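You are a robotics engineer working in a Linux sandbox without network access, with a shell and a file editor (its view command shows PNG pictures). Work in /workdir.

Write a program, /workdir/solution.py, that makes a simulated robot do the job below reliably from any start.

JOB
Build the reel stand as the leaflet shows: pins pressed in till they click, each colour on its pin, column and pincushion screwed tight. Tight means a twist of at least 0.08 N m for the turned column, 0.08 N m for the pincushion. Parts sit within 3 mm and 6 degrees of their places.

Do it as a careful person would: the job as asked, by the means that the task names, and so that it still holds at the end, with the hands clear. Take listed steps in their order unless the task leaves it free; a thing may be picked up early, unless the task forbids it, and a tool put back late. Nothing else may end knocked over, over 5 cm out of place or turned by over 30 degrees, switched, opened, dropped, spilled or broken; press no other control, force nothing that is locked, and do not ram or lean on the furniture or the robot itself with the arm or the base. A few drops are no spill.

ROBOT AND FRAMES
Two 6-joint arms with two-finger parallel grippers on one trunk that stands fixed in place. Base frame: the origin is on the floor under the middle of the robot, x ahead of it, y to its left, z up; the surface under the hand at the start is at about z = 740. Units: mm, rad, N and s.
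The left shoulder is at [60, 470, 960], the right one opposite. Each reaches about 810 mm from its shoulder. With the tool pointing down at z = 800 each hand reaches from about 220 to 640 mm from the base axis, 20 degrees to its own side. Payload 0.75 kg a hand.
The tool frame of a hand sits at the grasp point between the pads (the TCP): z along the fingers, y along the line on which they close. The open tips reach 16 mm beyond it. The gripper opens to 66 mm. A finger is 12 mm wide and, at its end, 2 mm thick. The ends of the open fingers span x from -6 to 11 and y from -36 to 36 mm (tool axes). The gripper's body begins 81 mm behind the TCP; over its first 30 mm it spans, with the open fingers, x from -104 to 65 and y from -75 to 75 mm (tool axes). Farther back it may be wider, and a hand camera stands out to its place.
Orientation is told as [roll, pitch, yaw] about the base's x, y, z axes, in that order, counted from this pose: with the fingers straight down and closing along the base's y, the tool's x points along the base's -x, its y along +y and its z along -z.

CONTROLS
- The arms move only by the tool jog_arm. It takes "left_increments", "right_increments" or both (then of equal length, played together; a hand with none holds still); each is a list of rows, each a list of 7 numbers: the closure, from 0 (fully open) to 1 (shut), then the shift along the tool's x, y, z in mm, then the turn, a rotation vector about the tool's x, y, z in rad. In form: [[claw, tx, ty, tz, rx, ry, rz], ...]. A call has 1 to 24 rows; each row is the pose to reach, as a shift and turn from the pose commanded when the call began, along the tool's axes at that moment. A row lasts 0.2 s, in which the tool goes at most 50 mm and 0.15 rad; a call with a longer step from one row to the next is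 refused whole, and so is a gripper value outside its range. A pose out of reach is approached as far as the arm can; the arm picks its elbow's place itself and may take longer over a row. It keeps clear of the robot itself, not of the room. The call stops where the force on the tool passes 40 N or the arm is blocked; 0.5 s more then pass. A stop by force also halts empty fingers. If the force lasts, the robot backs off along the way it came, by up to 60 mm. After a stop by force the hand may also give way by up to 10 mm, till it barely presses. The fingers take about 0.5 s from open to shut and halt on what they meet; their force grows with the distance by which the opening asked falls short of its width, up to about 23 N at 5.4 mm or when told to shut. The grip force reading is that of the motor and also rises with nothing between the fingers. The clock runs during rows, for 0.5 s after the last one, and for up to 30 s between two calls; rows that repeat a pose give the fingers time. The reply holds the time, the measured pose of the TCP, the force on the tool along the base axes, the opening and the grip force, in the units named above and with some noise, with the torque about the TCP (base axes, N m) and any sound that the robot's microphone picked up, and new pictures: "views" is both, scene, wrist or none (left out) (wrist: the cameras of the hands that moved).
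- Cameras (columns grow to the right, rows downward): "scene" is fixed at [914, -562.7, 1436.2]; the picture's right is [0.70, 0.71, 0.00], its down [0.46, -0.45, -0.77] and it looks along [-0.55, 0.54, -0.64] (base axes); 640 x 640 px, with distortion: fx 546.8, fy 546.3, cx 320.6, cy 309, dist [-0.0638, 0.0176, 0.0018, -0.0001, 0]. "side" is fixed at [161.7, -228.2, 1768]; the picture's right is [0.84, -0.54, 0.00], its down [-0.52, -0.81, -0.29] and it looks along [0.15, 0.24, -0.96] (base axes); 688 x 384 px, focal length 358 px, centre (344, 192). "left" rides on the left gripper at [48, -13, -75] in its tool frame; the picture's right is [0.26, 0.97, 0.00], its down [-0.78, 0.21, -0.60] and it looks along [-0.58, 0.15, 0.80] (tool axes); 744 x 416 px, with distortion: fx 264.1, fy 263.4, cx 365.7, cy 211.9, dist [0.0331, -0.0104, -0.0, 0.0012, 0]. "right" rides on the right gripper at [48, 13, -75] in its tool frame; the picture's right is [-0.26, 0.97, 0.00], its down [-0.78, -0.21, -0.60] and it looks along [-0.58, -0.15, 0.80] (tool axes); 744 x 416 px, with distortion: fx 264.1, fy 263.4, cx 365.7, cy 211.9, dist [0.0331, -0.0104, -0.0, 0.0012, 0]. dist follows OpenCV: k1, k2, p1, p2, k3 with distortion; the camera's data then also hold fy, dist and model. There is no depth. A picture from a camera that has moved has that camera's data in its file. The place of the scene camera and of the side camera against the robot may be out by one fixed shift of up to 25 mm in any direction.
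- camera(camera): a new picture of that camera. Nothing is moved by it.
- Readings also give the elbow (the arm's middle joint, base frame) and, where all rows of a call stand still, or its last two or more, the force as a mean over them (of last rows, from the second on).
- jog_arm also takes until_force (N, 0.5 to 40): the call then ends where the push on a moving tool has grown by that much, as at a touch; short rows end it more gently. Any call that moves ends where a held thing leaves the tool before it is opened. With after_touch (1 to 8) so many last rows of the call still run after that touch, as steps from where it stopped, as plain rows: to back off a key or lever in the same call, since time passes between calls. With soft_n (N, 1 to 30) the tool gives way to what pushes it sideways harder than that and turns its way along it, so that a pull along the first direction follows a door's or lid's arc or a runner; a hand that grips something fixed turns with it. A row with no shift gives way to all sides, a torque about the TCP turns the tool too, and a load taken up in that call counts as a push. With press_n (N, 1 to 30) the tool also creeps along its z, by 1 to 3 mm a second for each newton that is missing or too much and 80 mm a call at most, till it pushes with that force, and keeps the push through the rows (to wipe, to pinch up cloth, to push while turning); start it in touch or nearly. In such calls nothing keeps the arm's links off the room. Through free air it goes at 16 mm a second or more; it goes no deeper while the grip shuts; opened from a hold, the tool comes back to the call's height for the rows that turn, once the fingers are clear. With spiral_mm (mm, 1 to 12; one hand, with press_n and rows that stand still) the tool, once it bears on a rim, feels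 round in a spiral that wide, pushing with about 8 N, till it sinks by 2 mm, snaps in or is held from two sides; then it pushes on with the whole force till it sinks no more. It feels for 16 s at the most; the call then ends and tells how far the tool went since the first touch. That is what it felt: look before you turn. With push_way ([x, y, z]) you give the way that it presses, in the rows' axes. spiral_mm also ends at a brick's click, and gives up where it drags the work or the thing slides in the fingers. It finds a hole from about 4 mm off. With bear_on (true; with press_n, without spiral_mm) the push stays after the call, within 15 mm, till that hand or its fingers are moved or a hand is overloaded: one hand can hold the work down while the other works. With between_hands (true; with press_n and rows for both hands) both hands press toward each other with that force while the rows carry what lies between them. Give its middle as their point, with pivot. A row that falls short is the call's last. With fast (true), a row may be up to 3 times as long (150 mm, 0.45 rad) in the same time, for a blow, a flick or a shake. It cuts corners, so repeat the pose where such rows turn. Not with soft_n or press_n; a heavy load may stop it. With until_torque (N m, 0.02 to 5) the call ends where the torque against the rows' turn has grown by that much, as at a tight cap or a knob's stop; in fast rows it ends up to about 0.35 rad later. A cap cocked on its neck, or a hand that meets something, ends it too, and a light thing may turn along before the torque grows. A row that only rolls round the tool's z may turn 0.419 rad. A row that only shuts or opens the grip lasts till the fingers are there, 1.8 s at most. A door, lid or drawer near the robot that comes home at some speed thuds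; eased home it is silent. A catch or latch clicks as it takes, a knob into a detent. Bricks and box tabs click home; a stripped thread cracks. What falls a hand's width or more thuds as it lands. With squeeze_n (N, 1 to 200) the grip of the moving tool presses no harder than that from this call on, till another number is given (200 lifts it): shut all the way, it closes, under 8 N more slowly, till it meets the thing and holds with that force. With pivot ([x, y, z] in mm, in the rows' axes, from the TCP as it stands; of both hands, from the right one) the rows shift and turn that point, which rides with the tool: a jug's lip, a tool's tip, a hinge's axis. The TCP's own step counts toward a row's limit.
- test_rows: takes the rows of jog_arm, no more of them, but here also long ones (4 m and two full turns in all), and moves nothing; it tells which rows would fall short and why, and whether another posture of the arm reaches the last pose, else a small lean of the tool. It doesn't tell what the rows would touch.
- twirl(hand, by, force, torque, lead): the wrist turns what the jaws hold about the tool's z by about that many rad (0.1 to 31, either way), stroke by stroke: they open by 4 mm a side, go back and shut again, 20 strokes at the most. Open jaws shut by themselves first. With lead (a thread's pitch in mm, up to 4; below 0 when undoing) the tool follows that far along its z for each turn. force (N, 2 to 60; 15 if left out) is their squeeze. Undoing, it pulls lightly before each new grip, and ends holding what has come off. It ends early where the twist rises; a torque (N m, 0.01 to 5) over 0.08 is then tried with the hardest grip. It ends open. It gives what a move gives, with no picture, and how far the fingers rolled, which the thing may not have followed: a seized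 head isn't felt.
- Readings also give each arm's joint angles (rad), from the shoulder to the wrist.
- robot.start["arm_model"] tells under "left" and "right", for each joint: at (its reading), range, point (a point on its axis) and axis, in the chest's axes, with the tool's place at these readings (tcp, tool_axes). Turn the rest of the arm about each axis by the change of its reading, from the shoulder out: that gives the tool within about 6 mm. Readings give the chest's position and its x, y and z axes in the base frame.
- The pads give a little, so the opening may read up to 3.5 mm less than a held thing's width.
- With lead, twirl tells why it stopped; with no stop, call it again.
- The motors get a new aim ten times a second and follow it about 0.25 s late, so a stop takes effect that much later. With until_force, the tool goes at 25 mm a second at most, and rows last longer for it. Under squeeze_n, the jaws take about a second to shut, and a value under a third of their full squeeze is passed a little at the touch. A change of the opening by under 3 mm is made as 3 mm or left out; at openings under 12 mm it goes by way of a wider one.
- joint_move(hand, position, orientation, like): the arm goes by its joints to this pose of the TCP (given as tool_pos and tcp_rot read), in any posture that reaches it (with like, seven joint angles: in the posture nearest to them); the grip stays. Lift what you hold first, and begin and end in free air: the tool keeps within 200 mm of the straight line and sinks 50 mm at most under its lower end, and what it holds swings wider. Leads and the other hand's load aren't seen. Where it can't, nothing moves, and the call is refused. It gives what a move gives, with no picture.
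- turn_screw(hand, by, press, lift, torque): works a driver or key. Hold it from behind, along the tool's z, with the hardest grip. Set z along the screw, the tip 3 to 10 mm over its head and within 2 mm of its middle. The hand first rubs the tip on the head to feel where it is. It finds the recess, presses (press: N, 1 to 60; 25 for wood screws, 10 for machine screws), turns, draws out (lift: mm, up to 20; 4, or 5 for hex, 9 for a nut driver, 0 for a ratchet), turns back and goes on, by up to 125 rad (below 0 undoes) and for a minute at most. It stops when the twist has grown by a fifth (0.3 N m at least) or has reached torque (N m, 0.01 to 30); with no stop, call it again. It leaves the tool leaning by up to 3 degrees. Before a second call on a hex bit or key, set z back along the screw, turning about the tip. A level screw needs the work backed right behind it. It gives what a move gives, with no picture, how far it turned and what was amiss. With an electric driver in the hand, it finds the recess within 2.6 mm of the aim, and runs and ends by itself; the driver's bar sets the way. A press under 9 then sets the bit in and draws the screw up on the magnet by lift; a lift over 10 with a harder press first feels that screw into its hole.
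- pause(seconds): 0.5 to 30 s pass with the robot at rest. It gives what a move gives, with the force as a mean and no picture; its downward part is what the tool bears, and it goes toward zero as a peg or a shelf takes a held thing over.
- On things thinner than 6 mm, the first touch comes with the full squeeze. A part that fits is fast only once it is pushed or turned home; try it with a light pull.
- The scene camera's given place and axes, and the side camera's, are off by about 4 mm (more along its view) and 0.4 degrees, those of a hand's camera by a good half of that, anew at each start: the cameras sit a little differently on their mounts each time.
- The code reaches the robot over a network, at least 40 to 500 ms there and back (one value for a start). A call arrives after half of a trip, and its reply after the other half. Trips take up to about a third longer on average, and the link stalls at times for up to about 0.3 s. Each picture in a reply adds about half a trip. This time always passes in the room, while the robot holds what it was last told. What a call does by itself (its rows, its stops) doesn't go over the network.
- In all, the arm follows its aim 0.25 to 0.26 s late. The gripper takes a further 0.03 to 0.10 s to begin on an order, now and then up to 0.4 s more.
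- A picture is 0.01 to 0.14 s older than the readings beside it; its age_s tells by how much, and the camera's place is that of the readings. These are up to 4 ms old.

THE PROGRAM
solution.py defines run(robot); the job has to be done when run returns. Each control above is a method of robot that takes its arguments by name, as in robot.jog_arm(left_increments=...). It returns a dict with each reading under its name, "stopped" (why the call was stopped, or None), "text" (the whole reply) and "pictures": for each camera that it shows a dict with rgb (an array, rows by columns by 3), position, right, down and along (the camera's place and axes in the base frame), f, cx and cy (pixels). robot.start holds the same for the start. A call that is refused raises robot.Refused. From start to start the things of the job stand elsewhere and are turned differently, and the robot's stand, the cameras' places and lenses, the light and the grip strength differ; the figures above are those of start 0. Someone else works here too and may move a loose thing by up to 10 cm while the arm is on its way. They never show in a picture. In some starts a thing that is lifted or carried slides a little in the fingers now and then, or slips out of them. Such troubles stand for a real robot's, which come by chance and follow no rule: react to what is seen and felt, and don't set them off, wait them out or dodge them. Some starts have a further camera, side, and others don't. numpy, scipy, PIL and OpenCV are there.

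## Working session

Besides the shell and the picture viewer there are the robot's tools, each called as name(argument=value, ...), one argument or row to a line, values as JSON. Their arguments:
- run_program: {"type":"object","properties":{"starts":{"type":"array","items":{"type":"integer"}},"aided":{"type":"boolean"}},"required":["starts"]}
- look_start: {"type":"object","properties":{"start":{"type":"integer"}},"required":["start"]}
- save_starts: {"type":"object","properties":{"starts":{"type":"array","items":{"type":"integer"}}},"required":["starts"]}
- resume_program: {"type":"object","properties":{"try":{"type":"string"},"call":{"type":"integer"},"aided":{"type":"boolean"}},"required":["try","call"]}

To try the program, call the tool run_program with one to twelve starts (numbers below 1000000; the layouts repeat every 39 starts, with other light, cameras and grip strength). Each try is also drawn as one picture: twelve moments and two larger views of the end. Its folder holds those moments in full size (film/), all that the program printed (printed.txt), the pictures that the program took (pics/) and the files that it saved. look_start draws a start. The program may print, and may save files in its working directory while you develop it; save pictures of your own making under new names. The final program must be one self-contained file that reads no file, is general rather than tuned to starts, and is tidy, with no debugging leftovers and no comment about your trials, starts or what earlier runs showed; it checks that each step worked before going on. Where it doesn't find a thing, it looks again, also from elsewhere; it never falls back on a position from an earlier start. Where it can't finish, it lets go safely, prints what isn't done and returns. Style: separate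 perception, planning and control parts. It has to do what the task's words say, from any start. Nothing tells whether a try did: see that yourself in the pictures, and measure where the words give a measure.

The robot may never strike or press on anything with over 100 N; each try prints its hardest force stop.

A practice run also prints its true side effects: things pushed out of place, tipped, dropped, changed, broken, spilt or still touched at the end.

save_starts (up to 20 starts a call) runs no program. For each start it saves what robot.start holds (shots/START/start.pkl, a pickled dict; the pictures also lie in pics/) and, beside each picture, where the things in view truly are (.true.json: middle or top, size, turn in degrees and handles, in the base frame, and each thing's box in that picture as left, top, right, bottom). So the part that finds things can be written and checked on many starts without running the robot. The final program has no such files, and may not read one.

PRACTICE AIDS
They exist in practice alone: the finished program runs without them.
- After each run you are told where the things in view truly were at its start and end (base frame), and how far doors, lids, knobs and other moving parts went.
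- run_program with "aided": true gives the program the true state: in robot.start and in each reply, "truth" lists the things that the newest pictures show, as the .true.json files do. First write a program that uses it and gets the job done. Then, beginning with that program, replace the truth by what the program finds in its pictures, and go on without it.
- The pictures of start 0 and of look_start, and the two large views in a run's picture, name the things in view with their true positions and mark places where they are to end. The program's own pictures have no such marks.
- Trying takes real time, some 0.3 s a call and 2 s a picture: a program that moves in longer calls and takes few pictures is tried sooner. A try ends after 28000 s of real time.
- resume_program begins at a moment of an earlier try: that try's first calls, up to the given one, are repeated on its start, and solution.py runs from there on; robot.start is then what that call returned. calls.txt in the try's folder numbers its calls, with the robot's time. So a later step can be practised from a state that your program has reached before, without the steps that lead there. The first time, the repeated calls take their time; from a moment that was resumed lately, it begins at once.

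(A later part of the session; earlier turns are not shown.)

```bash
cd /workdir; ls; wc -l src/*.py dev/*.py; cat build.sh; cat src/a_basics.py
```

```text
build.sh
dev
pics
runs
shots
solution.py
src
start0
tools_m.py
v
    99 src/a_basics.py
   322 src/b_models.py
   604 src/c_perception.py
   267 src/d_planning.py
   166 src/e_control.py
   410 src/f_job.py
    92 dev/ba.py
    27 dev/c1.py
    24 dev/common.py
    24 dev/data.py
    15 dev/e1.py
    22 dev/e2.py
     8 dev/f1.py
    12 dev/f2.py
     9 dev/f3.py
    54 dev/f4.py
    32 dev/f5.py
    14 dev/fric.py
    22 dev/g1.py
    11 dev/g2.py
     5 dev/g3.py
    10 dev/g4.py
    13 dev/g5.py
     5 dev/g6.py
    41 dev/geo.py
   133 dev/hook.py
    25 dev/k1.py
    18 dev/kerr.py
    45 dev/kerr2.py
    17 dev/lf.py
    34 dev/lib0.py
    59 dev/lib1.py
    29 dev/p1.py
    29 dev/p2.py
    60 dev/q1.py
     5 dev/q2.py
    45 dev/q3.py
    38 dev/r1.py
    11 dev/r2.py
    18 dev/r3.py
    33 dev/r4.py
    30 dev/replay.py
     7 dev/s1.py
    14 dev/s2.py
     9 dev/strokes.py
    13 dev/t1.py
    43 dev/t2.py
   208 dev/ve.py
    53 dev/x1.py
    26 dev/x2.py
    32 dev/x3.py
    10 dev/x4.py
  3352 total
#!/bin/bash
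# build.sh [dev files...]: joins the parts into solution.py
cd /workdir
python - "$@" <<'P'
import sys,glob
s='\n\n'.join(open(f).read() for f in sorted(glob.glob('src/[a-z]_*.py')))
for f in sys.argv[1:]: s+='\n\n'+open(f).read()
open('solution.py','w').write(s)
P
python -c "import ast;ast.parse(open('/workdir/solution.py').read())" && wc -l solution.py
"""Builds the reel stand with two arms.

The parts of the program: models (shapes of the parts, the hand and the arm), perception (fits the
models to pictures), planning (grips, routes and paths), control (moves the arms) and the job.

Lengths are in mm. Poses are 4x4 matrices in the board frame: its origin lies on the mat under the
middle of the stand's base, x points away from the robot, y to the robot's left and z up.
"""
import itertools
import re
from collections import namedtuple

import cv2
import numpy as np
from scipy.sparse.csgraph import shortest_path
from scipy.spatial import ConvexHull
from scipy.spatial.transform import Rotation

cv2.setNumThreads(1)
UP = np.array([0., 0., 1.])
EYE = np.eye(3)


class Trouble(Exception):
    """A step did not work out."""


def rot(vector):
    return cv2.Rodrigues(np.asarray(vector, float))[0]


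def rotvec(R):
    return Rotation.from_matrix(R).as_rotvec()


def norm(v):
    return np.linalg.norm(v, axis=-1)


def unit(v):
    return v / np.maximum(norm(v), 1e-12)[..., None]


def skew(v):
    return np.cross(EYE, v)


def pose(R=EYE, p=(0, 0, 0)):
    T = np.eye(4)
    T[:3, :3], T[:3, 3] = R, p
    return T


def shift(x=0., y=0., z=0.):
    return pose(p=(x, y, z))


def spin(angle):
    return pose(rot(UP * angle))


def inv(T):
    return pose(T[:3, :3].T, -T[:3, :3].T @ T[:3, 3])


def carry(T, points):
    return np.asarray(points, float) @ T[:3, :3].T + T[:3, 3]


def nudge(T, twist):
    """T shifted by twist[:3] and turned about its own origin by twist[3:]."""
    return pose(rot(twist[3:]) @ T[:3, :3], T[:3, 3] + twist[:3])


def twist_between(start, end):
    return np.r_[end[:3, 3] - start[:3, 3], rotvec(end[:3, :3] @ start[:3, :3].T)]


def swing(a, b):
    """The least rotation that takes the unit vector a to b."""
    axis = np.cross(a, b)
    return rot(unit(axis) * np.arctan2(norm(axis), a @ b))


def angle_between(a, b):
    return float(np.arctan2(norm(np.cross(a, b)), a @ b))


def wrap(angle):
    return (angle + np.pi) % (2 * np.pi) - np.pi


def spread(shifts, turns, axes=EYE, pivot=(0, 0, 0)):
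    """Covariance of a twist, from its deviations along and about the axes through a pivot."""
    A = np.block([[axes, skew(np.asarray(pivot, float)) @ axes], [np.zeros((3, 3)), axes]])
    A = A * np.r_[np.broadcast_to(shifts, 3), np.broadcast_to(turns, 3)]
    return A @ A.T
```

```bash
cd /workdir; cat src/b_models.py
```

```text
# ======================================================================================= MODELS

COLOURS = dict(
    mat=(100, 120, 150), table=(139, 121, 101), room=(130, 130, 135), oak=(119, 88, 70),
    walnut=(84, 63, 54), beech=(135, 116, 92), brass=(145, 120, 54), dark=(29, 16, 10),
    velvet=(90, 46, 65), red=(133, 47, 59), yellow=(162, 142, 66), green=(81, 130, 94),
    blue=(72, 110, 184), pink=(172, 95, 135), purple=(110, 85, 160), orange=(156, 99, 61),
    paper=(200, 207, 230), ceiling=(185, 188, 196), finger=(24, 24, 26), polished=(100, 80, 34),
    mirror=(-1, -1, -1))


class Lathe:
    """A turned solid. The profile lists (radius, height, colour up to the next point)."""

    def __init__(self, profile, at=(0, 0)):
        self.profile = np.array([point[:2] for point in profile], float)
        self.colours = np.array([COLOURS[point[2]] for point in profile[:-1]], float)
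        self.at = np.array([*at, 0.])
        middle = (self.profile[:, 1].min() + self.profile[:, 1].max()) / 2
        self.centre = self.at + UP * middle
        self.radius = norm(self.profile - [0, middle]).max()
        self.steps = np.diff(self.profile, axis=0)
        self.normals = unit(self.steps[:, ::-1] * [1, -1])

    def cast(self, eye, rays):
        """Distance, normal and colour where each ray first meets the solid."""
        eye = eye - self.at
        (r, z), (dr, dz) = self.profile[:-1].T, self.steps.T
        flat = np.abs(dz) < 1e-6
        slope = dr / np.where(flat, 1, dz)
        r_eye, rise = r + slope * (eye[2] - z), rays[:, 2:]
        a = (rays[:, :2] ** 2).sum(1)[:, None] - (slope * rise) ** 2
        b = (rays[:, :2] @ eye[:2])[:, None] - r_eye * slope * rise
        c = eye[:2] @ eye[:2] - r_eye ** 2
        with np.errstate(invalid='ignore', divide='ignore'):
            far = np.where(flat, (z - eye[2]) / rise, (-b - np.sign(dz) * np.sqrt(b * b - a * c)) / a)
            r_hit = np.hypot(eye[0] + far * rays[:, :1], eye[1] + far * rays[:, 1:2])
            share = np.where(flat, (r_hit - r) / dr, (eye[2] + far * rise - z) / dz)
            far = np.where((share >= 0) & (share <= 1) & (far > 0), far, np.inf)
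        first, far = far.argmin(1), far.min(1)
        outward = unit(eye[:2] + np.minimum(far, 1e6)[:, None] * rays[:, :2])
        return far, np.c_[outward * self.normals[first, :1], self.normals[first, 1]], self.colours[first]

    def edges(self, eye, pitch):
        """Points and tangents along the rims and the outline, about pitch radians apart."""
        pitch *= max(norm(eye - self.centre), 40)
        eye = eye - self.at
        points, tangents = [], []
        for r, z in self.profile[self.profile[:, 0] > 0]:
            n = int(np.clip(2 * np.pi * r / pitch, 10, 90))
            a = (np.arange(n) + .5) * 2 * np.pi / n
            points.append(np.c_[r * np.cos(a), r * np.sin(a), np.full(n, z)])
            tangents.append(np.c_[-np.sin(a), np.cos(a), np.zeros(n)])
        for (r, z), (dr, dz), (nr, nz) in zip(self.profile, self.steps, self.normals):
            n = int(np.hypot(dr, dz) / pitch + .5)
            grazing = (r - (eye[2] - z) * nz / max(nr, .1)) / (norm(eye[:2]) + 1e-9)
            if nr > .1 and n and abs(grazing) < 1:
                share = (np.arange(n) + .5) / n
                for a in np.arctan2(eye[1], eye[0]) + np.arccos(grazing) * np.array([1, -1]):
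                    points.append(np.c_[np.outer(r + share * dr, [np.cos(a), np.sin(a)]), z + share * dz])
                    tangents.append(np.tile([dr * np.cos(a), dr * np.sin(a), dz], (n, 1)))
        return np.vstack(points) + self.at, unit(np.vstack(tangents))

    def skin(self):
        """Points all over the surface."""
        rings = []
        for start, step in zip(self.profile, self.steps):
            for r, z in start + np.outer(np.arange(0, 1, 1 / np.ceil(norm(step) / 7)), step):
                a = np.linspace(0, 2 * np.pi, int(r) + 3, endpoint=False)
                rings.append(np.c_[r * np.cos(a), r * np.sin(a), np.full(len(a), z)])
        return np.vstack(rings) + self.at


class Hull:
    """A convex solid, given by its corners. A vague one shows no edges to rely on."""

    def __init__(self, corners, colour='dark', vague=False):
        self.corners, self.colour, self.vague = np.array(corners, float), COLOURS[colour], vague
        hull = ConvexHull(self.corners)
        self.planes = np.unique(hull.equations.round(6), axis=0)
        self.centre = (self.corners.min(0) + self.corners.max(0)) / 2
        self.radius = norm(self.corners - self.centre).max()
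        self.tops = self.corners[hull.simplices[hull.equations[:, 2] > .3]]
        self.lines = [self.corners[np.delete(face, k)] for i, face in enumerate(hull.simplices)
                      for k, j in enumerate(hull.neighbors[i])
                      if j > i and hull.equations[i, :3] @ hull.equations[j, :3] < .999]

    def cast(self, eye, rays):
        rate = rays @ self.planes[:, :3].T
        with np.errstate(invalid='ignore', divide='ignore'):
            crossing = -(self.planes[:, :3] @ eye + self.planes[:, 3]) / rate
        enter, leave = np.where(rate < 0, crossing, -np.inf), np.where(rate >= 0, crossing, np.inf).min(1)
        far = np.where((enter.max(1) > 0) & (enter.max(1) < leave), enter.max(1), np.inf)
        return far, self.planes[enter.argmax(1), :3], np.tile(np.array(self.colour, float), (len(rays), 1))

    def edges(self, eye, pitch):
        points, tangents = [np.zeros((0, 3))], [np.zeros((0, 3))]
        for a, b in [] if self.vague else self.lines:
            way = unit(b - a)
            foot = (eye - a) @ way
            off = max(norm(eye - a - foot * way), 40)
            first, last = np.arctan(-foot / off), np.arctan((norm(b - a) - foot) / off)
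            n = int((last - first) / pitch + .5)
            along = foot + off * np.tan(first + (last - first) * (np.arange(n) + .5) / max(n, 1))
            points.append(a + along[:, None] * way)
            tangents.append(np.tile(way, (n, 1)))
        return np.vstack(points), np.vstack(tangents)

    def skin(self):
        """Points all over the faces that look upward, as far as they stand above the mat."""
        points = [np.zeros((0, 3))]
        for a, b, c in self.tops:
            for p, q in np.linspace((a, b), (c, c), int(max(norm(c - a), norm(c - b)) / 9) + 2):
                points.append(np.linspace(p, q, int(norm(q - p) / 9) + 2))
        points = np.vstack(points)
        return points[points[:, 2] > 1]

    def distance(self, points):
        """No more than each point's distance from the solid; below zero inside."""
        return (points @ self.planes[:, :3].T + self.planes[:, 3]).max(-1)


def box(xs, ys, zs, colour='dark', vague=False):
    return Hull(list(itertools.product(xs, ys, zs)), colour, vague)


class Body:
    """A rigid thing: its solids, its pose T (None while not known) and that pose's covariance."""

    def __init__(self, name, solids, T=None):
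        self.name, self.solids, self.T, self.cov = name, solids, T, None
        self.skin = np.vstack([solid.skin() for solid in solids])


class Part(Body):
    """A round part. Its origin is the middle of its underside and z is its axis.

    The pads take it at grip_height, where it is grip_width across. A two-way part may go either
    end up; a keyed one has to end at one turn about its axis.
    """

    def __init__(self, name, solids, grip_height, grip_width, two_way=False, keyed=False):
        super().__init__(name, solids)
        self.radius, self.height = solids[0].profile.max(0)
        self.grip_height, self.grip_width, self.two_way, self.keyed = grip_height, grip_width, two_way, keyed
        self.last_seen = None

    @property
    def middle(self):
        return carry(self.T, UP * self.height / 2)

    def flipped(self, T):
        return T @ pose(np.diag([-1., 1., -1.]), UP * self.height)


TABLE_TOP = 740.                        # in the robot's base frame
MAT_X, MAT_Y, MAT_THICKNESS = (-205, 115), (-380, 380), 6.
BASE_TOP, BOSS_TOP, STUD_TOP, HOLDER_TOP = 15.4, 25.2, 28.4, 12.1
SHOULDER_OF_COLUMN, TIER_TOP, PEG_CIRCLE, HUB_TOP = 75.9, 4.7, 36.9, 37.6
BRASS_PEG_TOP, WOODEN_PEG_TOP = 25.2, 17.1
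HOLDERS = [(50, 150 + 55 * k) for k in range(4)]
EASEL_HALF_WIDTH = 212

# The leaflet's plan, as signs of x and y from the middle of the stand.
LARGE_REELS = dict(red=(-1, 1), yellow=(-1, -1), green=(1, 1), blue=(1, -1))
SMALL_REELS = dict(pink=(-1, 1), purple=(-1, -1), orange=(1, -1))
THIMBLE_CORNER = (1, 1)


def socket_at(corner):
    return np.array(corner) * 45.


def peg_at(corner):
    return np.array(corner) * PEG_CIRCLE / np.sqrt(2)


def floor_at(points, border=0.):
    """Height of the stand's base, the mat or the table under the points."""
    x, y = points[..., 0], points[..., 1]
    on_mat = (x > MAT_X[0] - border) & (x < MAT_X[1] + border) & (np.abs(y) < MAT_Y[1] + border)
    on_base = np.maximum(np.abs(x), np.abs(y)) < 70 + border
    return np.where(on_base, BASE_TOP, np.where(on_mat, 0., -MAT_THICKNESS))


def make_board():
    solids = [box(MAT_X, MAT_Y, (-MAT_THICKNESS, 0), 'mat'),
              box((-250, 520), (-900, 900), (-40, -MAT_THICKNESS), 'table', vague=True)]
    for a, b in LARGE_REELS.values():
        solids += [box((a * 71.3, a * 77.9), (b * 57, b * 77.9), (0, 5.8), 'beech'),
                   box((a * 57, a * 71.3), (b * 71.3, b * 77.9), (0, 5.8), 'beech')]
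    holder = [(9.9, 0, 'beech'), (9.9, HOLDER_TOP, 'beech'), (3.4, HOLDER_TOP, 'dark'), (3.4, .1, 'dark'), (0, .1)]
    return Body('board', solids + [Lathe(holder, at) for at in HOLDERS], pose())


def make_base():
    slab = [(a * r, b * r, z) for a, b in LARGE_REELS.values()
            for r, z in ((70, 0), (70, BASE_TOP - 1.2), (68.8, BASE_TOP))]
    stud = [(2.4, BASE_TOP, 'brass'), (2.4, STUD_TOP - .7, 'brass'), (1.7, STUD_TOP, 'brass'), (0, STUD_TOP)]
    boss = [(12.4, BASE_TOP, 'walnut'), (12.4, BOSS_TOP - .4, 'walnut'), (12, BOSS_TOP, 'walnut'),
            (3.26, BOSS_TOP, 'dark'), (3.26, 16, 'dark'), (0, 16)]
    plate = box((-64, -52), (-22.3, 22.3), (BASE_TOP - 1, BASE_TOP + .05), 'brass')
    bosses = [Lathe(boss, socket_at(corner)) for corner in LARGE_REELS.values()]
    return Body('base', [Hull(slab, 'oak'), plate, Lathe(stud)] + bosses, pose())


def make_easel():
    section = (0, -MAT_THICKNESS), (152, 258), (190, -MAT_THICKNESS)
    corners = [(x, y, z) for y in (-EASEL_HALF_WIDTH, EASEL_HALF_WIDTH) for x, z in section]
    return Body('easel', [Hull(corners, 'paper', vague=True)])


def make_pin(name):
    profile = [(0, 0), (2.3, 0), (3, .7), (3, 53.9), (1.5, 57), (0, 57)]
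    return Part(name, [Lathe([(*point, 'polished') for point in profile])], 25, 6)


def make_reel(colour):
    r, h, thread, label_out, label_in, bore, grip = ((17, 42, 15.7, 14.95, 4.96, 3.5, 31) if colour in LARGE_REELS
                                                     else (11.5, 28, 10.2, 9.4, 4.4, 3, 19))
    profile = [(bore, 0, 'beech'), (label_in, 0, colour), (label_out, 0, 'beech'), (r, 0, 'beech'),
               (r, 3.3, 'beech'), (thread, 3.3, colour), (thread, h - 3.3, 'beech'), (r, h - 3.3, 'beech'),
               (r, h, 'beech'), (label_out, h, colour), (label_in, h, 'beech'), (bore, h, 'dark'), (bore, 0)]
    return Part(colour + ' reel', [Lathe(profile)], grip, 2 * r, two_way=True)


def make_column():
    wood = [(0, 0), (13.7, 0), (13.7, 2.8), (8.8, 19.8), (12.2, 30.2), (12.2, 57.9), (9.1, 64.9), (12.8, 71.7),
            (12.8, SHOULDER_OF_COLUMN)]
    rod = [(2.85, SHOULDER_OF_COLUMN, 'brass'), (2.85, 122, 'brass'), (1.85, 123, 'brass'), (0, 123)]
    return Part('column', [Lathe([(*point, 'walnut') for point in wood] + rod)], 52, 24.5)


def make_tier():
    disc = [(0, 0, 'oak'), (51.9, 0, 'oak'), (51.9, TIER_TOP, 'oak'), (11.1, TIER_TOP, 'oak'),
            (11.1, HUB_TOP, 'oak'), (3.3, HUB_TOP, 'dark'), (3.3, 1, 'dark'), (0, 1)]
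    brass = [(2.1, TIER_TOP, 'brass'), (2.1, BRASS_PEG_TOP - 1, 'brass'), (1.1, BRASS_PEG_TOP, 'brass'),
             (0, BRASS_PEG_TOP)]
    wooden = [(5.8, TIER_TOP, 'beech'), (5.8, WOODEN_PEG_TOP - .7, 'beech'), (5.1, WOODEN_PEG_TOP, 'beech'),
              (0, WOODEN_PEG_TOP)]
    pegs = [Lathe(brass, peg_at(corner)) for corner in SMALL_REELS.values()] + [Lathe(wooden, peg_at(THIMBLE_CORNER))]
    return Part('upper tier', [Lathe(disc)] + pegs, 26, 22.2, keyed=True)


def make_thimble():
    profile = [(0, 3, 'dark'), (7.3, 3, 'dark'), (7.3, 0, 'mirror'), (9, 0, 'mirror'), (9, 1.6, 'mirror'),
               (8.2, 2.6, 'mirror'), (6.3, 20, 'mirror'), (0, 22)]
    return Part('thimble', [Lathe(profile)], 14, 15)


def make_cushion():
    profile = [(0, 0, 'walnut'), (10.5, 0, 'walnut'), (10.5, 12, 'walnut'), (23.7, 12, 'walnut'),
               (23.7, 22.4, 'walnut'), (20.9, 22.4, 'velvet'), (22.2, 27, 'velvet'), (18.2, 34.7, 'velvet'),
               (11, 38.5, 'velvet'), (0, 40)]
    return Part('pincushion', [Lathe(profile)], 19.5, 47.4)


# The hand, in the tool frame. A finger's y counts from half the opening.
FULL_OPENING = 66.
PAD = np.array([4., 0., 10.])
DOWN = np.diag([-1., 1., -1.])
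FINGER_TIP = [(-1.3, 0, 15.8), (10.5, 0, 16.2), (-1.3, 2.3, 15.5), (8.7, 2.4, 15.5),
              (-24.3, 6.4, -48.4), (-24.3, 27, -46), (21, 27, -46), (22, 6.4, -48)]
FINGER_KNUCKLE = [(16.3 + 11 * np.cos(a), y, -49.5 + 11 * np.sin(a))
                  for a in np.arange(12) * np.pi / 6 for y in (7, 27)]
FINGER_ROOT = list(itertools.product((-26, 18.3), (7, 28), (-81, -47.5)))
FINGER_LINES = np.array([[(9.48, 4.22, 11.29), (15.26, 16.59, -17.33)],
                         [(-2.66, .37, 11.95), (-23.19, 6.04, -45.2)],
                         [(7.33, .1, 16.22), (.95, -.04, 15.95)]])
FINGER = Hull(FINGER_TIP), Hull(FINGER_ROOT + list(itertools.product((28,), (7, 28), (-58, -40))))
PALM = (box((-104, 65), (-75, 75), (-111, -81)), box((30, 65), (-35, 35), (-81, -68)),
        Hull(list(itertools.product((-110, 70), (-75, 75), (-111,))) +
             list(itertools.product((-40, 40), (-45, 45), (-235,)))))
PALM_OUTLINE = np.vstack([np.linspace(*line, 4) for hull in PALM for line in hull.lines])


def make_fingers(opening, tool):
    return Body('fingers', [Hull(np.add(corners, (0, opening / 2, 0)) * (1, side, 1), 'finger', vague=True)
                            for corners in (FINGER_TIP, FINGER_KNUCKLE, FINGER_ROOT) for side in (1, -1)], tool)


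def camera_mount(side):
    """The hand camera's nominal pose in the tool frame; side is 1 on the right and -1 on the left."""
    axes = [[-.2561 * side, -.7758, -.5767], [.9667, -.2055 * side, -.1528 * side], [0, -.5966, .8026]]
    return pose(Rotation.from_matrix(axes).as_matrix(), (47.72, 12.63 * side, -75.15))


# The arm, from its shoulder: waist, shoulder, elbow, forearm roll, wrist pitch and wrist roll.
UPPER_ARM, FOREARM, HAND_LENGTH = np.array([59.55, 0, 300]), 300., 199.7
ELBOW_STRAIGHT = np.arctan2(UPPER_ARM[0], UPPER_ARM[2])
FLANGE_TO_TOOL = np.array([[0, 0, 1.], [0, 1, 0], [-1, 0, 0]])


def forward(q):
    """The tool's pose from the shoulder, and the joints' axes and points on them."""
    waist = rot((0, 0, q[0]))
    elbow = waist @ rot((0, q[1], 0)) @ UPPER_ARM
    forearm = waist @ rot((0, q[1] + q[2] - np.pi / 2, 0))
    wrist = elbow + FOREARM * forearm[:, 0]
    hand = forearm @ rot((q[3], 0, 0)) @ rot((0, q[4], 0))
    axes = np.array([UP, waist[:, 1], waist[:, 1], forearm[:, 0], hand[:, 1], hand[:, 0]])
    points = np.array([np.zeros(3), np.zeros(3), elbow, wrist, wrist, wrist])
    return pose(hand @ rot((q[5], 0, 0)) @ FLANGE_TO_TOOL, wrist + HAND_LENGTH * hand[:, 0]), axes, points


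def inverse(T):
    """The joints that put the tool at T (one pose or a stack); not numbers where it is out of reach."""
    wrist = T[..., :3, 3] - HAND_LENGTH * T[..., :3, 2]
    upper = norm(UPPER_ARM)
    with np.errstate(invalid='ignore'):
        bend = np.arccos((norm(wrist) ** 2 - upper ** 2 - FOREARM ** 2) / (2 * upper * FOREARM))
    waist = np.arctan2(wrist[..., 1], wrist[..., 0])
    lean = (np.arctan2(norm(wrist[..., :2]), wrist[..., 2]) -
            np.arctan2(FOREARM * np.sin(bend), upper + FOREARM * np.cos(bend)))
    c, s, cw, sw = np.sin(lean + bend), -np.cos(lean + bend), np.cos(waist), np.sin(waist)
    forearm = np.stack([np.stack([cw * c, sw * c, -s], -1), np.stack([-sw, cw, 0 * cw], -1),
                        np.stack([cw * s, sw * s, c], -1)], -2)
    M = forearm @ T[..., :3, :3] @ FLANGE_TO_TOOL.T
    return np.stack([waist, lean - ELBOW_STRAIGHT, bend + ELBOW_STRAIGHT, np.arctan2(M[..., 1, 0], -M[..., 2, 0]),
                     np.arccos(np.clip(M[..., 0, 0], -1, 1)), np.arctan2(M[..., 0, 1], M[..., 0, 2])], -1)
```

```bash
cd /workdir; sed -n 1,330p src/c_perception.py
```

```text
# =================================================================================== PERCEPTION

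OPPONENTS = np.array([[.25, .35, .2], [1., -1., 0], [.5, .5, -1.]], np.float32).T
PROFILE_STEP, PROFILE_HALF = .5, 10     # profiles across an edge: pixels a sample, samples a side
COLOUR_CAP = .33                        # colours farther apart than this are simply different


def hue(rgb):
    """Colour features that change little with the light."""
    logs = np.log(np.maximum(rgb, 0) + 10)
    return np.stack([logs[..., 0] - logs[..., 1], logs[..., 2] - logs[..., 1], .22 * logs[..., 1]], -1)


def tones(rgb):
    return rgb @ OPPONENTS


def brassiness(rgb):
    """Polished brass mirrors all sorts of colours, but always with little blue."""
    logs = np.log(np.maximum(rgb, 0) + 10)
    return np.repeat(60 * np.clip(logs[..., 1:2] - logs[..., 2:], .1, .65), 3, axis=-1)


def colour_gap(a, b):
    return np.minimum(norm(a - b), COLOUR_CAP)


class Picture:
    """An undistorted picture with its camera's pose T; blind marks pixels that show nothing of use."""

    def __init__(self, shot):
        self.f, self.centre = shot['f'], np.array([shot['cx'], shot['cy']])
        self.size = np.array(shot['rgb'].shape[1::-1])
        ideal = np.array([[self.f, 0, shot['cx']], [0, self.f, shot['cy']], [0, 0, 1]])
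        lens = ideal.copy()
        lens[1, 1] = shot.get('fy', self.f)
        u, v = cv2.initUndistortRectifyMap(lens, np.array(shot.get('dist', np.zeros(5)), float), None, ideal,
                                           tuple(self.size), cv2.CV_32FC1)
        self.rgb = cv2.remap(shot['rgb'].astype(np.float32), u, v, cv2.INTER_CUBIC, borderMode=cv2.BORDER_REPLICATE)
        self.blind = (u < 2) | (v < 2) | (u > self.size[0] - 3) | (v > self.size[1] - 3)
        axes = Rotation.from_matrix(np.c_[shot['right'], shot['down'], shot['along']]).as_matrix()
        self.T = pose(axes, shot['position'])

    @property
    def eye(self):
        return self.T[:3, 3]

    def pixels(self, local):
        return local[..., :2] / np.maximum(local[..., 2:], 2) * self.f + self.centre

    def project(self, points):
        return self.pixels(carry(inv(self.T), points))

    def rays(self, uv):
        return unit(np.concatenate([(uv - self.centre) / self.f, np.ones(uv.shape[:-1] + (1,))], -1)) @ self.T[:3, :3].T

    def shows(self, uv, border=3):
        inside = ((uv > border) & (uv < self.size - 1 - border)).all(-1)
        at = np.where(inside[..., None], uv, 0).round().astype(int)
        return inside & ~self.blind[at[..., 1], at[..., 0]]

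    def sample(self, uv, image=None):
        uv = uv.astype(np.float32)
        return cv2.remap(self.rgb if image is None else image, uv[..., 0], uv[..., 1], cv2.INTER_LINEAR,
                         borderMode=cv2.BORDER_REPLICATE)

    def grid(self, step, low=(0, 0), high=None):
        high = self.size if high is None else high
        return np.dstack(np.meshgrid(np.arange(low[0], high[0], step), np.arange(low[1], high[1], step)))

    def render(self, bodies, uv):
        """Depth, index of the body and colour that the models give at these pixels."""
        shape, rays = uv.shape[:-1], self.rays(uv.reshape(-1, 2))
        depth, who = np.full(len(rays), np.inf), np.full(len(rays), -1)
        colour = np.tile(np.array(COLOURS['room'], float), (len(rays), 1))
        for i, body in enumerate(bodies):
            R = body.T[:3, :3]
            eye = (self.eye - body.T[:3, 3]) @ R
            for solid in body.solids:
                to_centre = R @ (solid.centre - eye)
                beyond = to_centre @ to_centre - solid.radius ** 2
                k = np.flatnonzero(rays @ to_centre > (np.sqrt(beyond) if beyond > 0 else -np.inf))
                if len(k):
                    far, normal, paint = solid.cast(eye, rays[k] @ R)
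                    nearer = far < depth[k]
                    k, normal, paint = k[nearer], normal[nearer] @ R.T, paint[nearer]
                    bounce = rays[k, 2:] - 2 * (rays[k] * normal).sum(1)[:, None] * normal[:, 2:]
                    mirrored = np.where(bounce > 0, COLOURS['ceiling'], .85 * colour[k])
                    colour[k] = np.where(paint < 0, mirrored, paint * (.62 + .38 * np.maximum(normal[:, 2:], -.3)))
                    depth[k], who[k] = far[nearer], i
        return depth.reshape(shape), who.reshape(shape), colour.reshape(shape + (3,))

    def open_to(self, points, bodies):
        """Which of the points the picture shows with none of the bodies well in front of them."""
        uv = self.project(points)
        return self.shows(uv) & (self.render(bodies, uv)[0] > norm(points - self.eye) - 25)

    def balance(self, bodies):
        """Scales the colours so that the mat and the table come out as in the models."""
        uv = self.grid(9)
        depth, who, colour = self.render(bodies, uv)
        place = self.eye + self.rays(uv) * np.minimum(depth, 1e4)[..., None]
        floor = (who == 0) & self.shows(uv) & (place[..., 0] < 140) & (np.abs(place[..., 1]) < 440)
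        mat = floor & (place[..., 2] > -1)
        use = mat if mat.sum() > 60 else floor
        if use.sum() > 20:
            self.rgb *= np.median(colour[use] / np.maximum(self.sample(uv)[use], 1), axis=0).astype(np.float32)

    def outline(self, points, margin):
        """The pixels within margin of the points' convex outline."""
        mask = np.zeros(self.blind.shape, np.uint8)
        cv2.fillConvexPoly(mask, cv2.convexHull(self.project(points).round().astype(np.int32)), 1)
        return cv2.dilate(mask, cv2.getStructuringElement(cv2.MORPH_ELLIPSE, (2 * margin + 1,) * 2)) > 0

    def hide(self, fingers, load=None):
        """Makes the picture blind to the fingers, but not to the top of a slim load between them."""
        hidden = np.any([self.outline(carry(fingers.T, hull.corners), 4) for hull in fingers.solids], axis=0)
        if load and load.radius < 5:
            hidden &= ~self.outline(carry(load.T, load.skin[load.skin[:, 2] > load.height - 1]), 6)
        self.blind |= hidden

    def smooth(self, sigma, look=tones):
        return look(cv2.GaussianBlur(self.rgb, (0, 0), sigma))


class Edges:
    """Points on the edges that the wanted bodies should show, each with the colour profile across it."""

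    def __init__(self, picture, bodies, wanted=None, pitch=5, look=tones):
        found = [(np.zeros((0, 3)), np.zeros((0, 3)), np.zeros(0, int))]
        for i, body in enumerate(bodies):
            local = inv(picture.T) @ body.T
            for solid in body.solids if wanted is None or body in wanted else []:
                centre = carry(local, solid.centre)
                if (np.abs(centre[:2]) - 1.8 * solid.radius < .55 * centre[2] * picture.size / picture.f).all():
                    points, tangents = solid.edges(inv(local)[:3, 3], pitch / picture.f)
                    found.append((carry(local, points), tangents @ local[:3, :3].T, np.full(len(points), i)))
        points, tangents, who = (np.concatenate(column) for column in zip(*found))
        uv = picture.pixels(points)
        across = unit(tangents[:, :2] * points[:, 2:] - points[:, :2] * tangents[:, 2:])[:, ::-1] * [1, -1]
        k = np.flatnonzero((points[:, 2] > 15) & picture.shows(uv, 6))
        depth, _, colour = picture.render(bodies, uv[k, None] + across[k, None] * np.array([[-.2], [.2]]))
        far = norm(points[k])
        k = k[(np.abs(depth.min(1) - far) < .012 * far + 1) & (norm(look(colour[:, 0]) - look(colour[:, 1])) > 10)]
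        self.points, self.who, self.uv, self.across = points[k], who[k], uv[k], across[k]
        at = (np.arange(2 * PROFILE_HALF) - PROFILE_HALF + .5) * PROFILE_STEP
        between = (at[1:] + at[:-1]) / 2
        blur = np.exp(-.5 * ((between[:, None] - between) / 1.3) ** 2) * PROFILE_STEP / (1.3 * np.sqrt(2 * np.pi))
        colour = picture.render(bodies, self.uv[:, None] + self.across[:, None] * at[:, None])[2]
        self.profile = blur @ np.diff(look(colour), axis=1)
        self.window = np.exp(-.5 * (between / 2.2) ** 2)

    def search(self, picture, image, reach):
        """Finds the places across each edge, within reach pixels, that look like its profile."""
        n = int(reach / PROFILE_STEP)
        at = (np.arange(2 * (PROFILE_HALF + n)) - PROFILE_HALF - n + .5) * PROFILE_STEP
        line, along = self.uv[:, None] + self.across[:, None] * at[:, None], self.across[:, None, ::-1] * [-1, 1]
        seen = np.diff(sum(picture.sample(line + k * along, image) for k in (-1.3, 0, 1.3)) / 3, axis=1)
        slide = np.lib.stride_tricks.sliding_window_view
        weighted = (self.profile * self.window[:, None]).astype(np.float32)
        cross = np.einsum('ndci,nic->nd', slide(seen, len(self.window), axis=1), weighted)
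        expected = (weighted * self.profile).sum((1, 2))[:, None]
        present = slide((seen ** 2).sum(2), len(self.window), axis=1) @ self.window
        score = cross / np.sqrt(expected * (present + .02 * expected + 3) + 1e-9)
        score *= np.minimum(1, (6 * expected / np.maximum(present, 1e-6)) ** .25)
        a, b, c = score[:, :-2], score[:, 1:-1], score[:, 2:]
        peak = (b > a) & (b >= c) & (b > .45)
        fine = np.where(peak, .5 * (a - c) / np.minimum(a - 2 * b + c, -1e-6), 0)
        self.peak_at, self.peak = (np.arange(1 - n, n) + fine) * PROFILE_STEP, np.where(peak, (b - .45) / .55, 0)
        self.trust = np.clip(np.sqrt(expected[:, 0]) / 7, .15, 1)

    def match(self, offsets, width):
        """For each edge the best place near its offset, and how good it is."""
        merit = self.peak * np.exp(-.5 * ((self.peak_at - offsets[:, None]) / width) ** 2)
        return self.peak_at[np.arange(len(merit)), merit.argmax(1)], merit.max(1)

    def jacobian(self, picture, origin):
        """How far each edge moves across itself for a twist about origin."""
        depth = self.points[:, 2:]
        rate = np.c_[self.across, -(self.across * self.points[:, :2]).sum(1) / depth[:, 0]] * picture.f / depth
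        rate = rate @ picture.T[:3, :3].T
        return np.c_[rate, np.cross(carry(picture.T, self.points) - origin, rate)]


Fit = namedtuple('Fit', 'quality camera_cov covs counts qualities')


def fit(picture, bodies, camera_cov=None, free=None, riders=(), wanted=None, reaches=(8, 4, 2.5), look=tones):
    """Moves the camera and the free bodies (a dict of covariances) till the models' edges lie on the
    picture's. The riders move with the camera."""
    free, image = free or {}, picture.smooth(.7, look)
    covs = [np.eye(6) * 1e-12 if camera_cov is None else camera_cov] + list(free.values())
    blocks = [slice(6 * i, 6 * i + 6) for i in range(len(covs))]
    prior, moved = np.zeros((6 * len(covs),) * 2), np.zeros(6 * len(covs))
    for block, cov in zip(blocks, covs):
        prior[block, block] = np.linalg.inv(cov)
    for reach in reaches:
        edges = Edges(picture, bodies, wanted, look=look)
        if not len(edges.uv):
            return Fit(0., covs[0], free, dict.fromkeys(bodies, 0), dict.fromkeys(bodies, 0.))
        edges.search(picture, image, reach)
        of = {body: edges.who == i for i, body in enumerate(bodies)}
        standing = ~np.isin(edges.who, [bodies.index(body) for body in riders])
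        J = np.hstack([-edges.jacobian(picture, picture.eye) * standing[:, None]] +
                      [edges.jacobian(picture, body.T[:3, 3]) * of[body][:, None] for body in free])
        step = np.zeros(len(moved))
        for width in np.geomspace(reach, max(.9, reach / 5), 8):
            offsets, merit = edges.match(J @ step, width)
            weight = merit * edges.trust / max(1, width / 1.5) ** 2
            information = J.T @ (J * weight[:, None]) + prior
            step = np.linalg.solve(information, J.T @ (weight * offsets) - prior @ moved)
        moved += step
        for block, body in zip(blocks[1:], free):
            body.T = nudge(body.T, step[block])
        before, picture.T = picture.T, nudge(picture.T, step[:6])
        for body in riders:
            body.T = picture.T @ inv(before) @ body.T
    good, cov = (edges.match(J @ step, 1.2)[1] > .3) * edges.trust, np.linalg.inv(information)
    counts = {body: edges.trust[k].sum() for body, k in of.items()}
    return Fit(good.sum() / edges.trust.sum(), cov[:6, :6], {body: cov[b, b] for b, body in zip(blocks[1:], free)},
               counts, {body: good[k].sum() / max(counts[body], 1e-9) for body, k in of.items()})


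def likely_camera_poses(picture, bodies, span, count=3):
    """Turns the camera about itself by up to span radians; gives the poses where the edges agree best."""
    edges = Edges(picture, bodies, pitch=9)
    jump = edges.profile.sum(1)
    k = norm(jump) > 15
    if k.sum() < 10:
        return [picture.T]
    points, across, jump, image = edges.points[k], edges.across[k], unit(jump[k]), picture.smooth(2.8)
    angles, turns, scores = np.arange(-span, span + 1e-6, 4 / picture.f), [], []
    for roll in np.linspace(-.6 * span, .6 * span, 9):
        R = Rotation.from_rotvec([(a, b, roll) for a in angles for b in angles]).as_matrix()
        uv = picture.pixels(points @ R.transpose(0, 2, 1))
        seen = picture.sample(uv + 3 * across, image) - picture.sample(uv - 3 * across, image)
        agree = np.maximum((seen * jump).sum(2), 0) ** 2 / ((seen ** 2).sum(2) + 60)
        scores.append((agree * picture.shows(uv)).mean(1))
        turns.append(R)
    turns, scores, poses = np.concatenate(turns), np.concatenate(scores), []
    for _ in range(count):
        best = turns[scores.argmax()]
        poses.append(picture.T @ pose(best.T))
        scores[norm(turns[:, 2] - best[2]) < 12 / picture.f] = 0
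    return poses


def orient(picture, bodies, camera_cov, span):
    """Finds a roughly known camera's pose from the bodies in its picture."""
    results = []
    for T in likely_camera_poses(picture, bodies, span):
        picture.T = T
        results.append((fit(picture, bodies, camera_cov, reaches=(14, 8, 4)).quality, picture.T))
    quality, picture.T = max(results, key=lambda result: result[0])
    return quality


def blueness(picture, points):
    """How blue the picture is at these points, and where it is bright enough to tell."""
    uv = picture.project(points)
    rgb = picture.sample(uv, cv2.GaussianBlur(picture.rgb, (0, 0), 1))
    usable = picture.shows(uv) & (rgb.max(-1) > .45 * np.percentile(picture.rgb.max(2), 80))
    return np.log((rgb[..., 2] + 10) / (rgb[..., 0] + 10)), usable


def plane(xs, ys, z):
    return np.stack(np.broadcast_arrays(xs[:, None], ys, z), -1).astype(float)


def best_placing(votes, points, pattern, size):
    """The pose on the plane of points at which pattern(x, y) agrees best with the votes."""
    cell, results = points[1, 0, 0] - points[0, 0, 0], []
    window = plane(*(np.arange(-(half // cell), half // cell + 1) * cell for half in size), 0)
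    for yaw in np.arange(-.26, .261, .02):
        x, y, _ = np.moveaxis(carry(spin(-yaw), window), -1, 0)
        score = cv2.filter2D(np.float32(votes), -1, pattern(x, y), borderType=cv2.BORDER_CONSTANT)
        results.append((score.max(), shift(*points.reshape(-1, 3)[score.argmax()]) @ spin(yaw)))
    return max(results, key=lambda result: result[0])[1]


def find_mat(picture):
    """The board frame in the robot's base frame, roughly, from the outline of the blue mat."""
    def mat(x, y):
        outside = np.maximum(np.maximum(MAT_X[0] - x, x - MAT_X[1]), np.abs(y) - MAT_Y[1])
        return np.where((outside < 0) & (np.maximum(np.abs(x), np.abs(y)) > 70), 1., -1. * (outside < 35))

    points = plane(np.arange(0, 1000, 5), np.arange(-900, 900, 5), TABLE_TOP + MAT_THICKNESS)
    blue, usable = blueness(picture, points)
    votes = np.clip((blue - np.percentile(blue[usable], (10, 95)).mean()) / .15, -1, 1) * usable
    return best_placing(votes, points, mat, (280, 460))


def find_easel(pictures):
    """The easel's pose, from where the leaflet's white margin meets the table."""
    def foot(x, y):
        return np.sign(x) * (np.abs(x) < 14) * np.where(np.abs(y) < EASEL_HALF_WIDTH, 1., -1. * (x > 0))

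    points, votes = plane(np.arange(MAT_X[1] + 6, 400, 3), np.arange(-500, 500, 3), -MAT_THICKNESS), 0
    for picture in pictures:
        blue, usable = blueness(picture, points)
        votes = votes + np.clip((blue + .1) / .12, -1, 1) * usable
    return shift(z=MAT_THICKNESS) @ best_placing(votes, points, foot, (75, EASEL_HALF_WIDTH + 30))


def find_board(picture, bodies):
    """The board frame in the robot's base frame and how well the bodies fit. Puts the fixed camera's
    picture into the board frame."""
    given = picture.T
    picture.T = inv(find_mat(picture)) @ given
    orient(picture, bodies, spread(15, .02), .03)
    picture.balance(bodies)
    quality = fit(picture, bodies, spread(5, .01)).quality
    T = given @ inv(picture.T)
    return shift(*T[:2, 3], TABLE_TOP + MAT_THICKNESS) @ spin(np.arctan2(T[1, 0], T[0, 0])), quality


def measure_mount(picture, mount, opening):
    """The hand camera's pose in the frame of the fingers, from the fingers' outlines."""
    grey, share = cv2.GaussianBlur(picture.rgb.mean(2), (0, 0), .7), np.linspace(0, 1, 16)[:, None]
    lines = np.array([(a + share * (b - a) + (0, opening / 2, 0)) * (1, side, 1)
                      for side in (1, -1) for a, b in FINGER_LINES])
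    cores = np.repeat([(4, side * (opening / 2 + 2), -10) for side in (1, -1)], 3, axis=0)
    prior, twist = np.linalg.inv(spread(2.2, .002)), np.zeros(6)

    def project(twist, points):
        return picture.pixels(carry(inv(nudge(mount, twist)), points))

    for reach in (22, 14, 8, 5, 3, 2, 2):
        uv = project(twist, lines)
        outward = unit(uv[:, -1] - uv[:, 0])[:, ::-1] * [1, -1]
```

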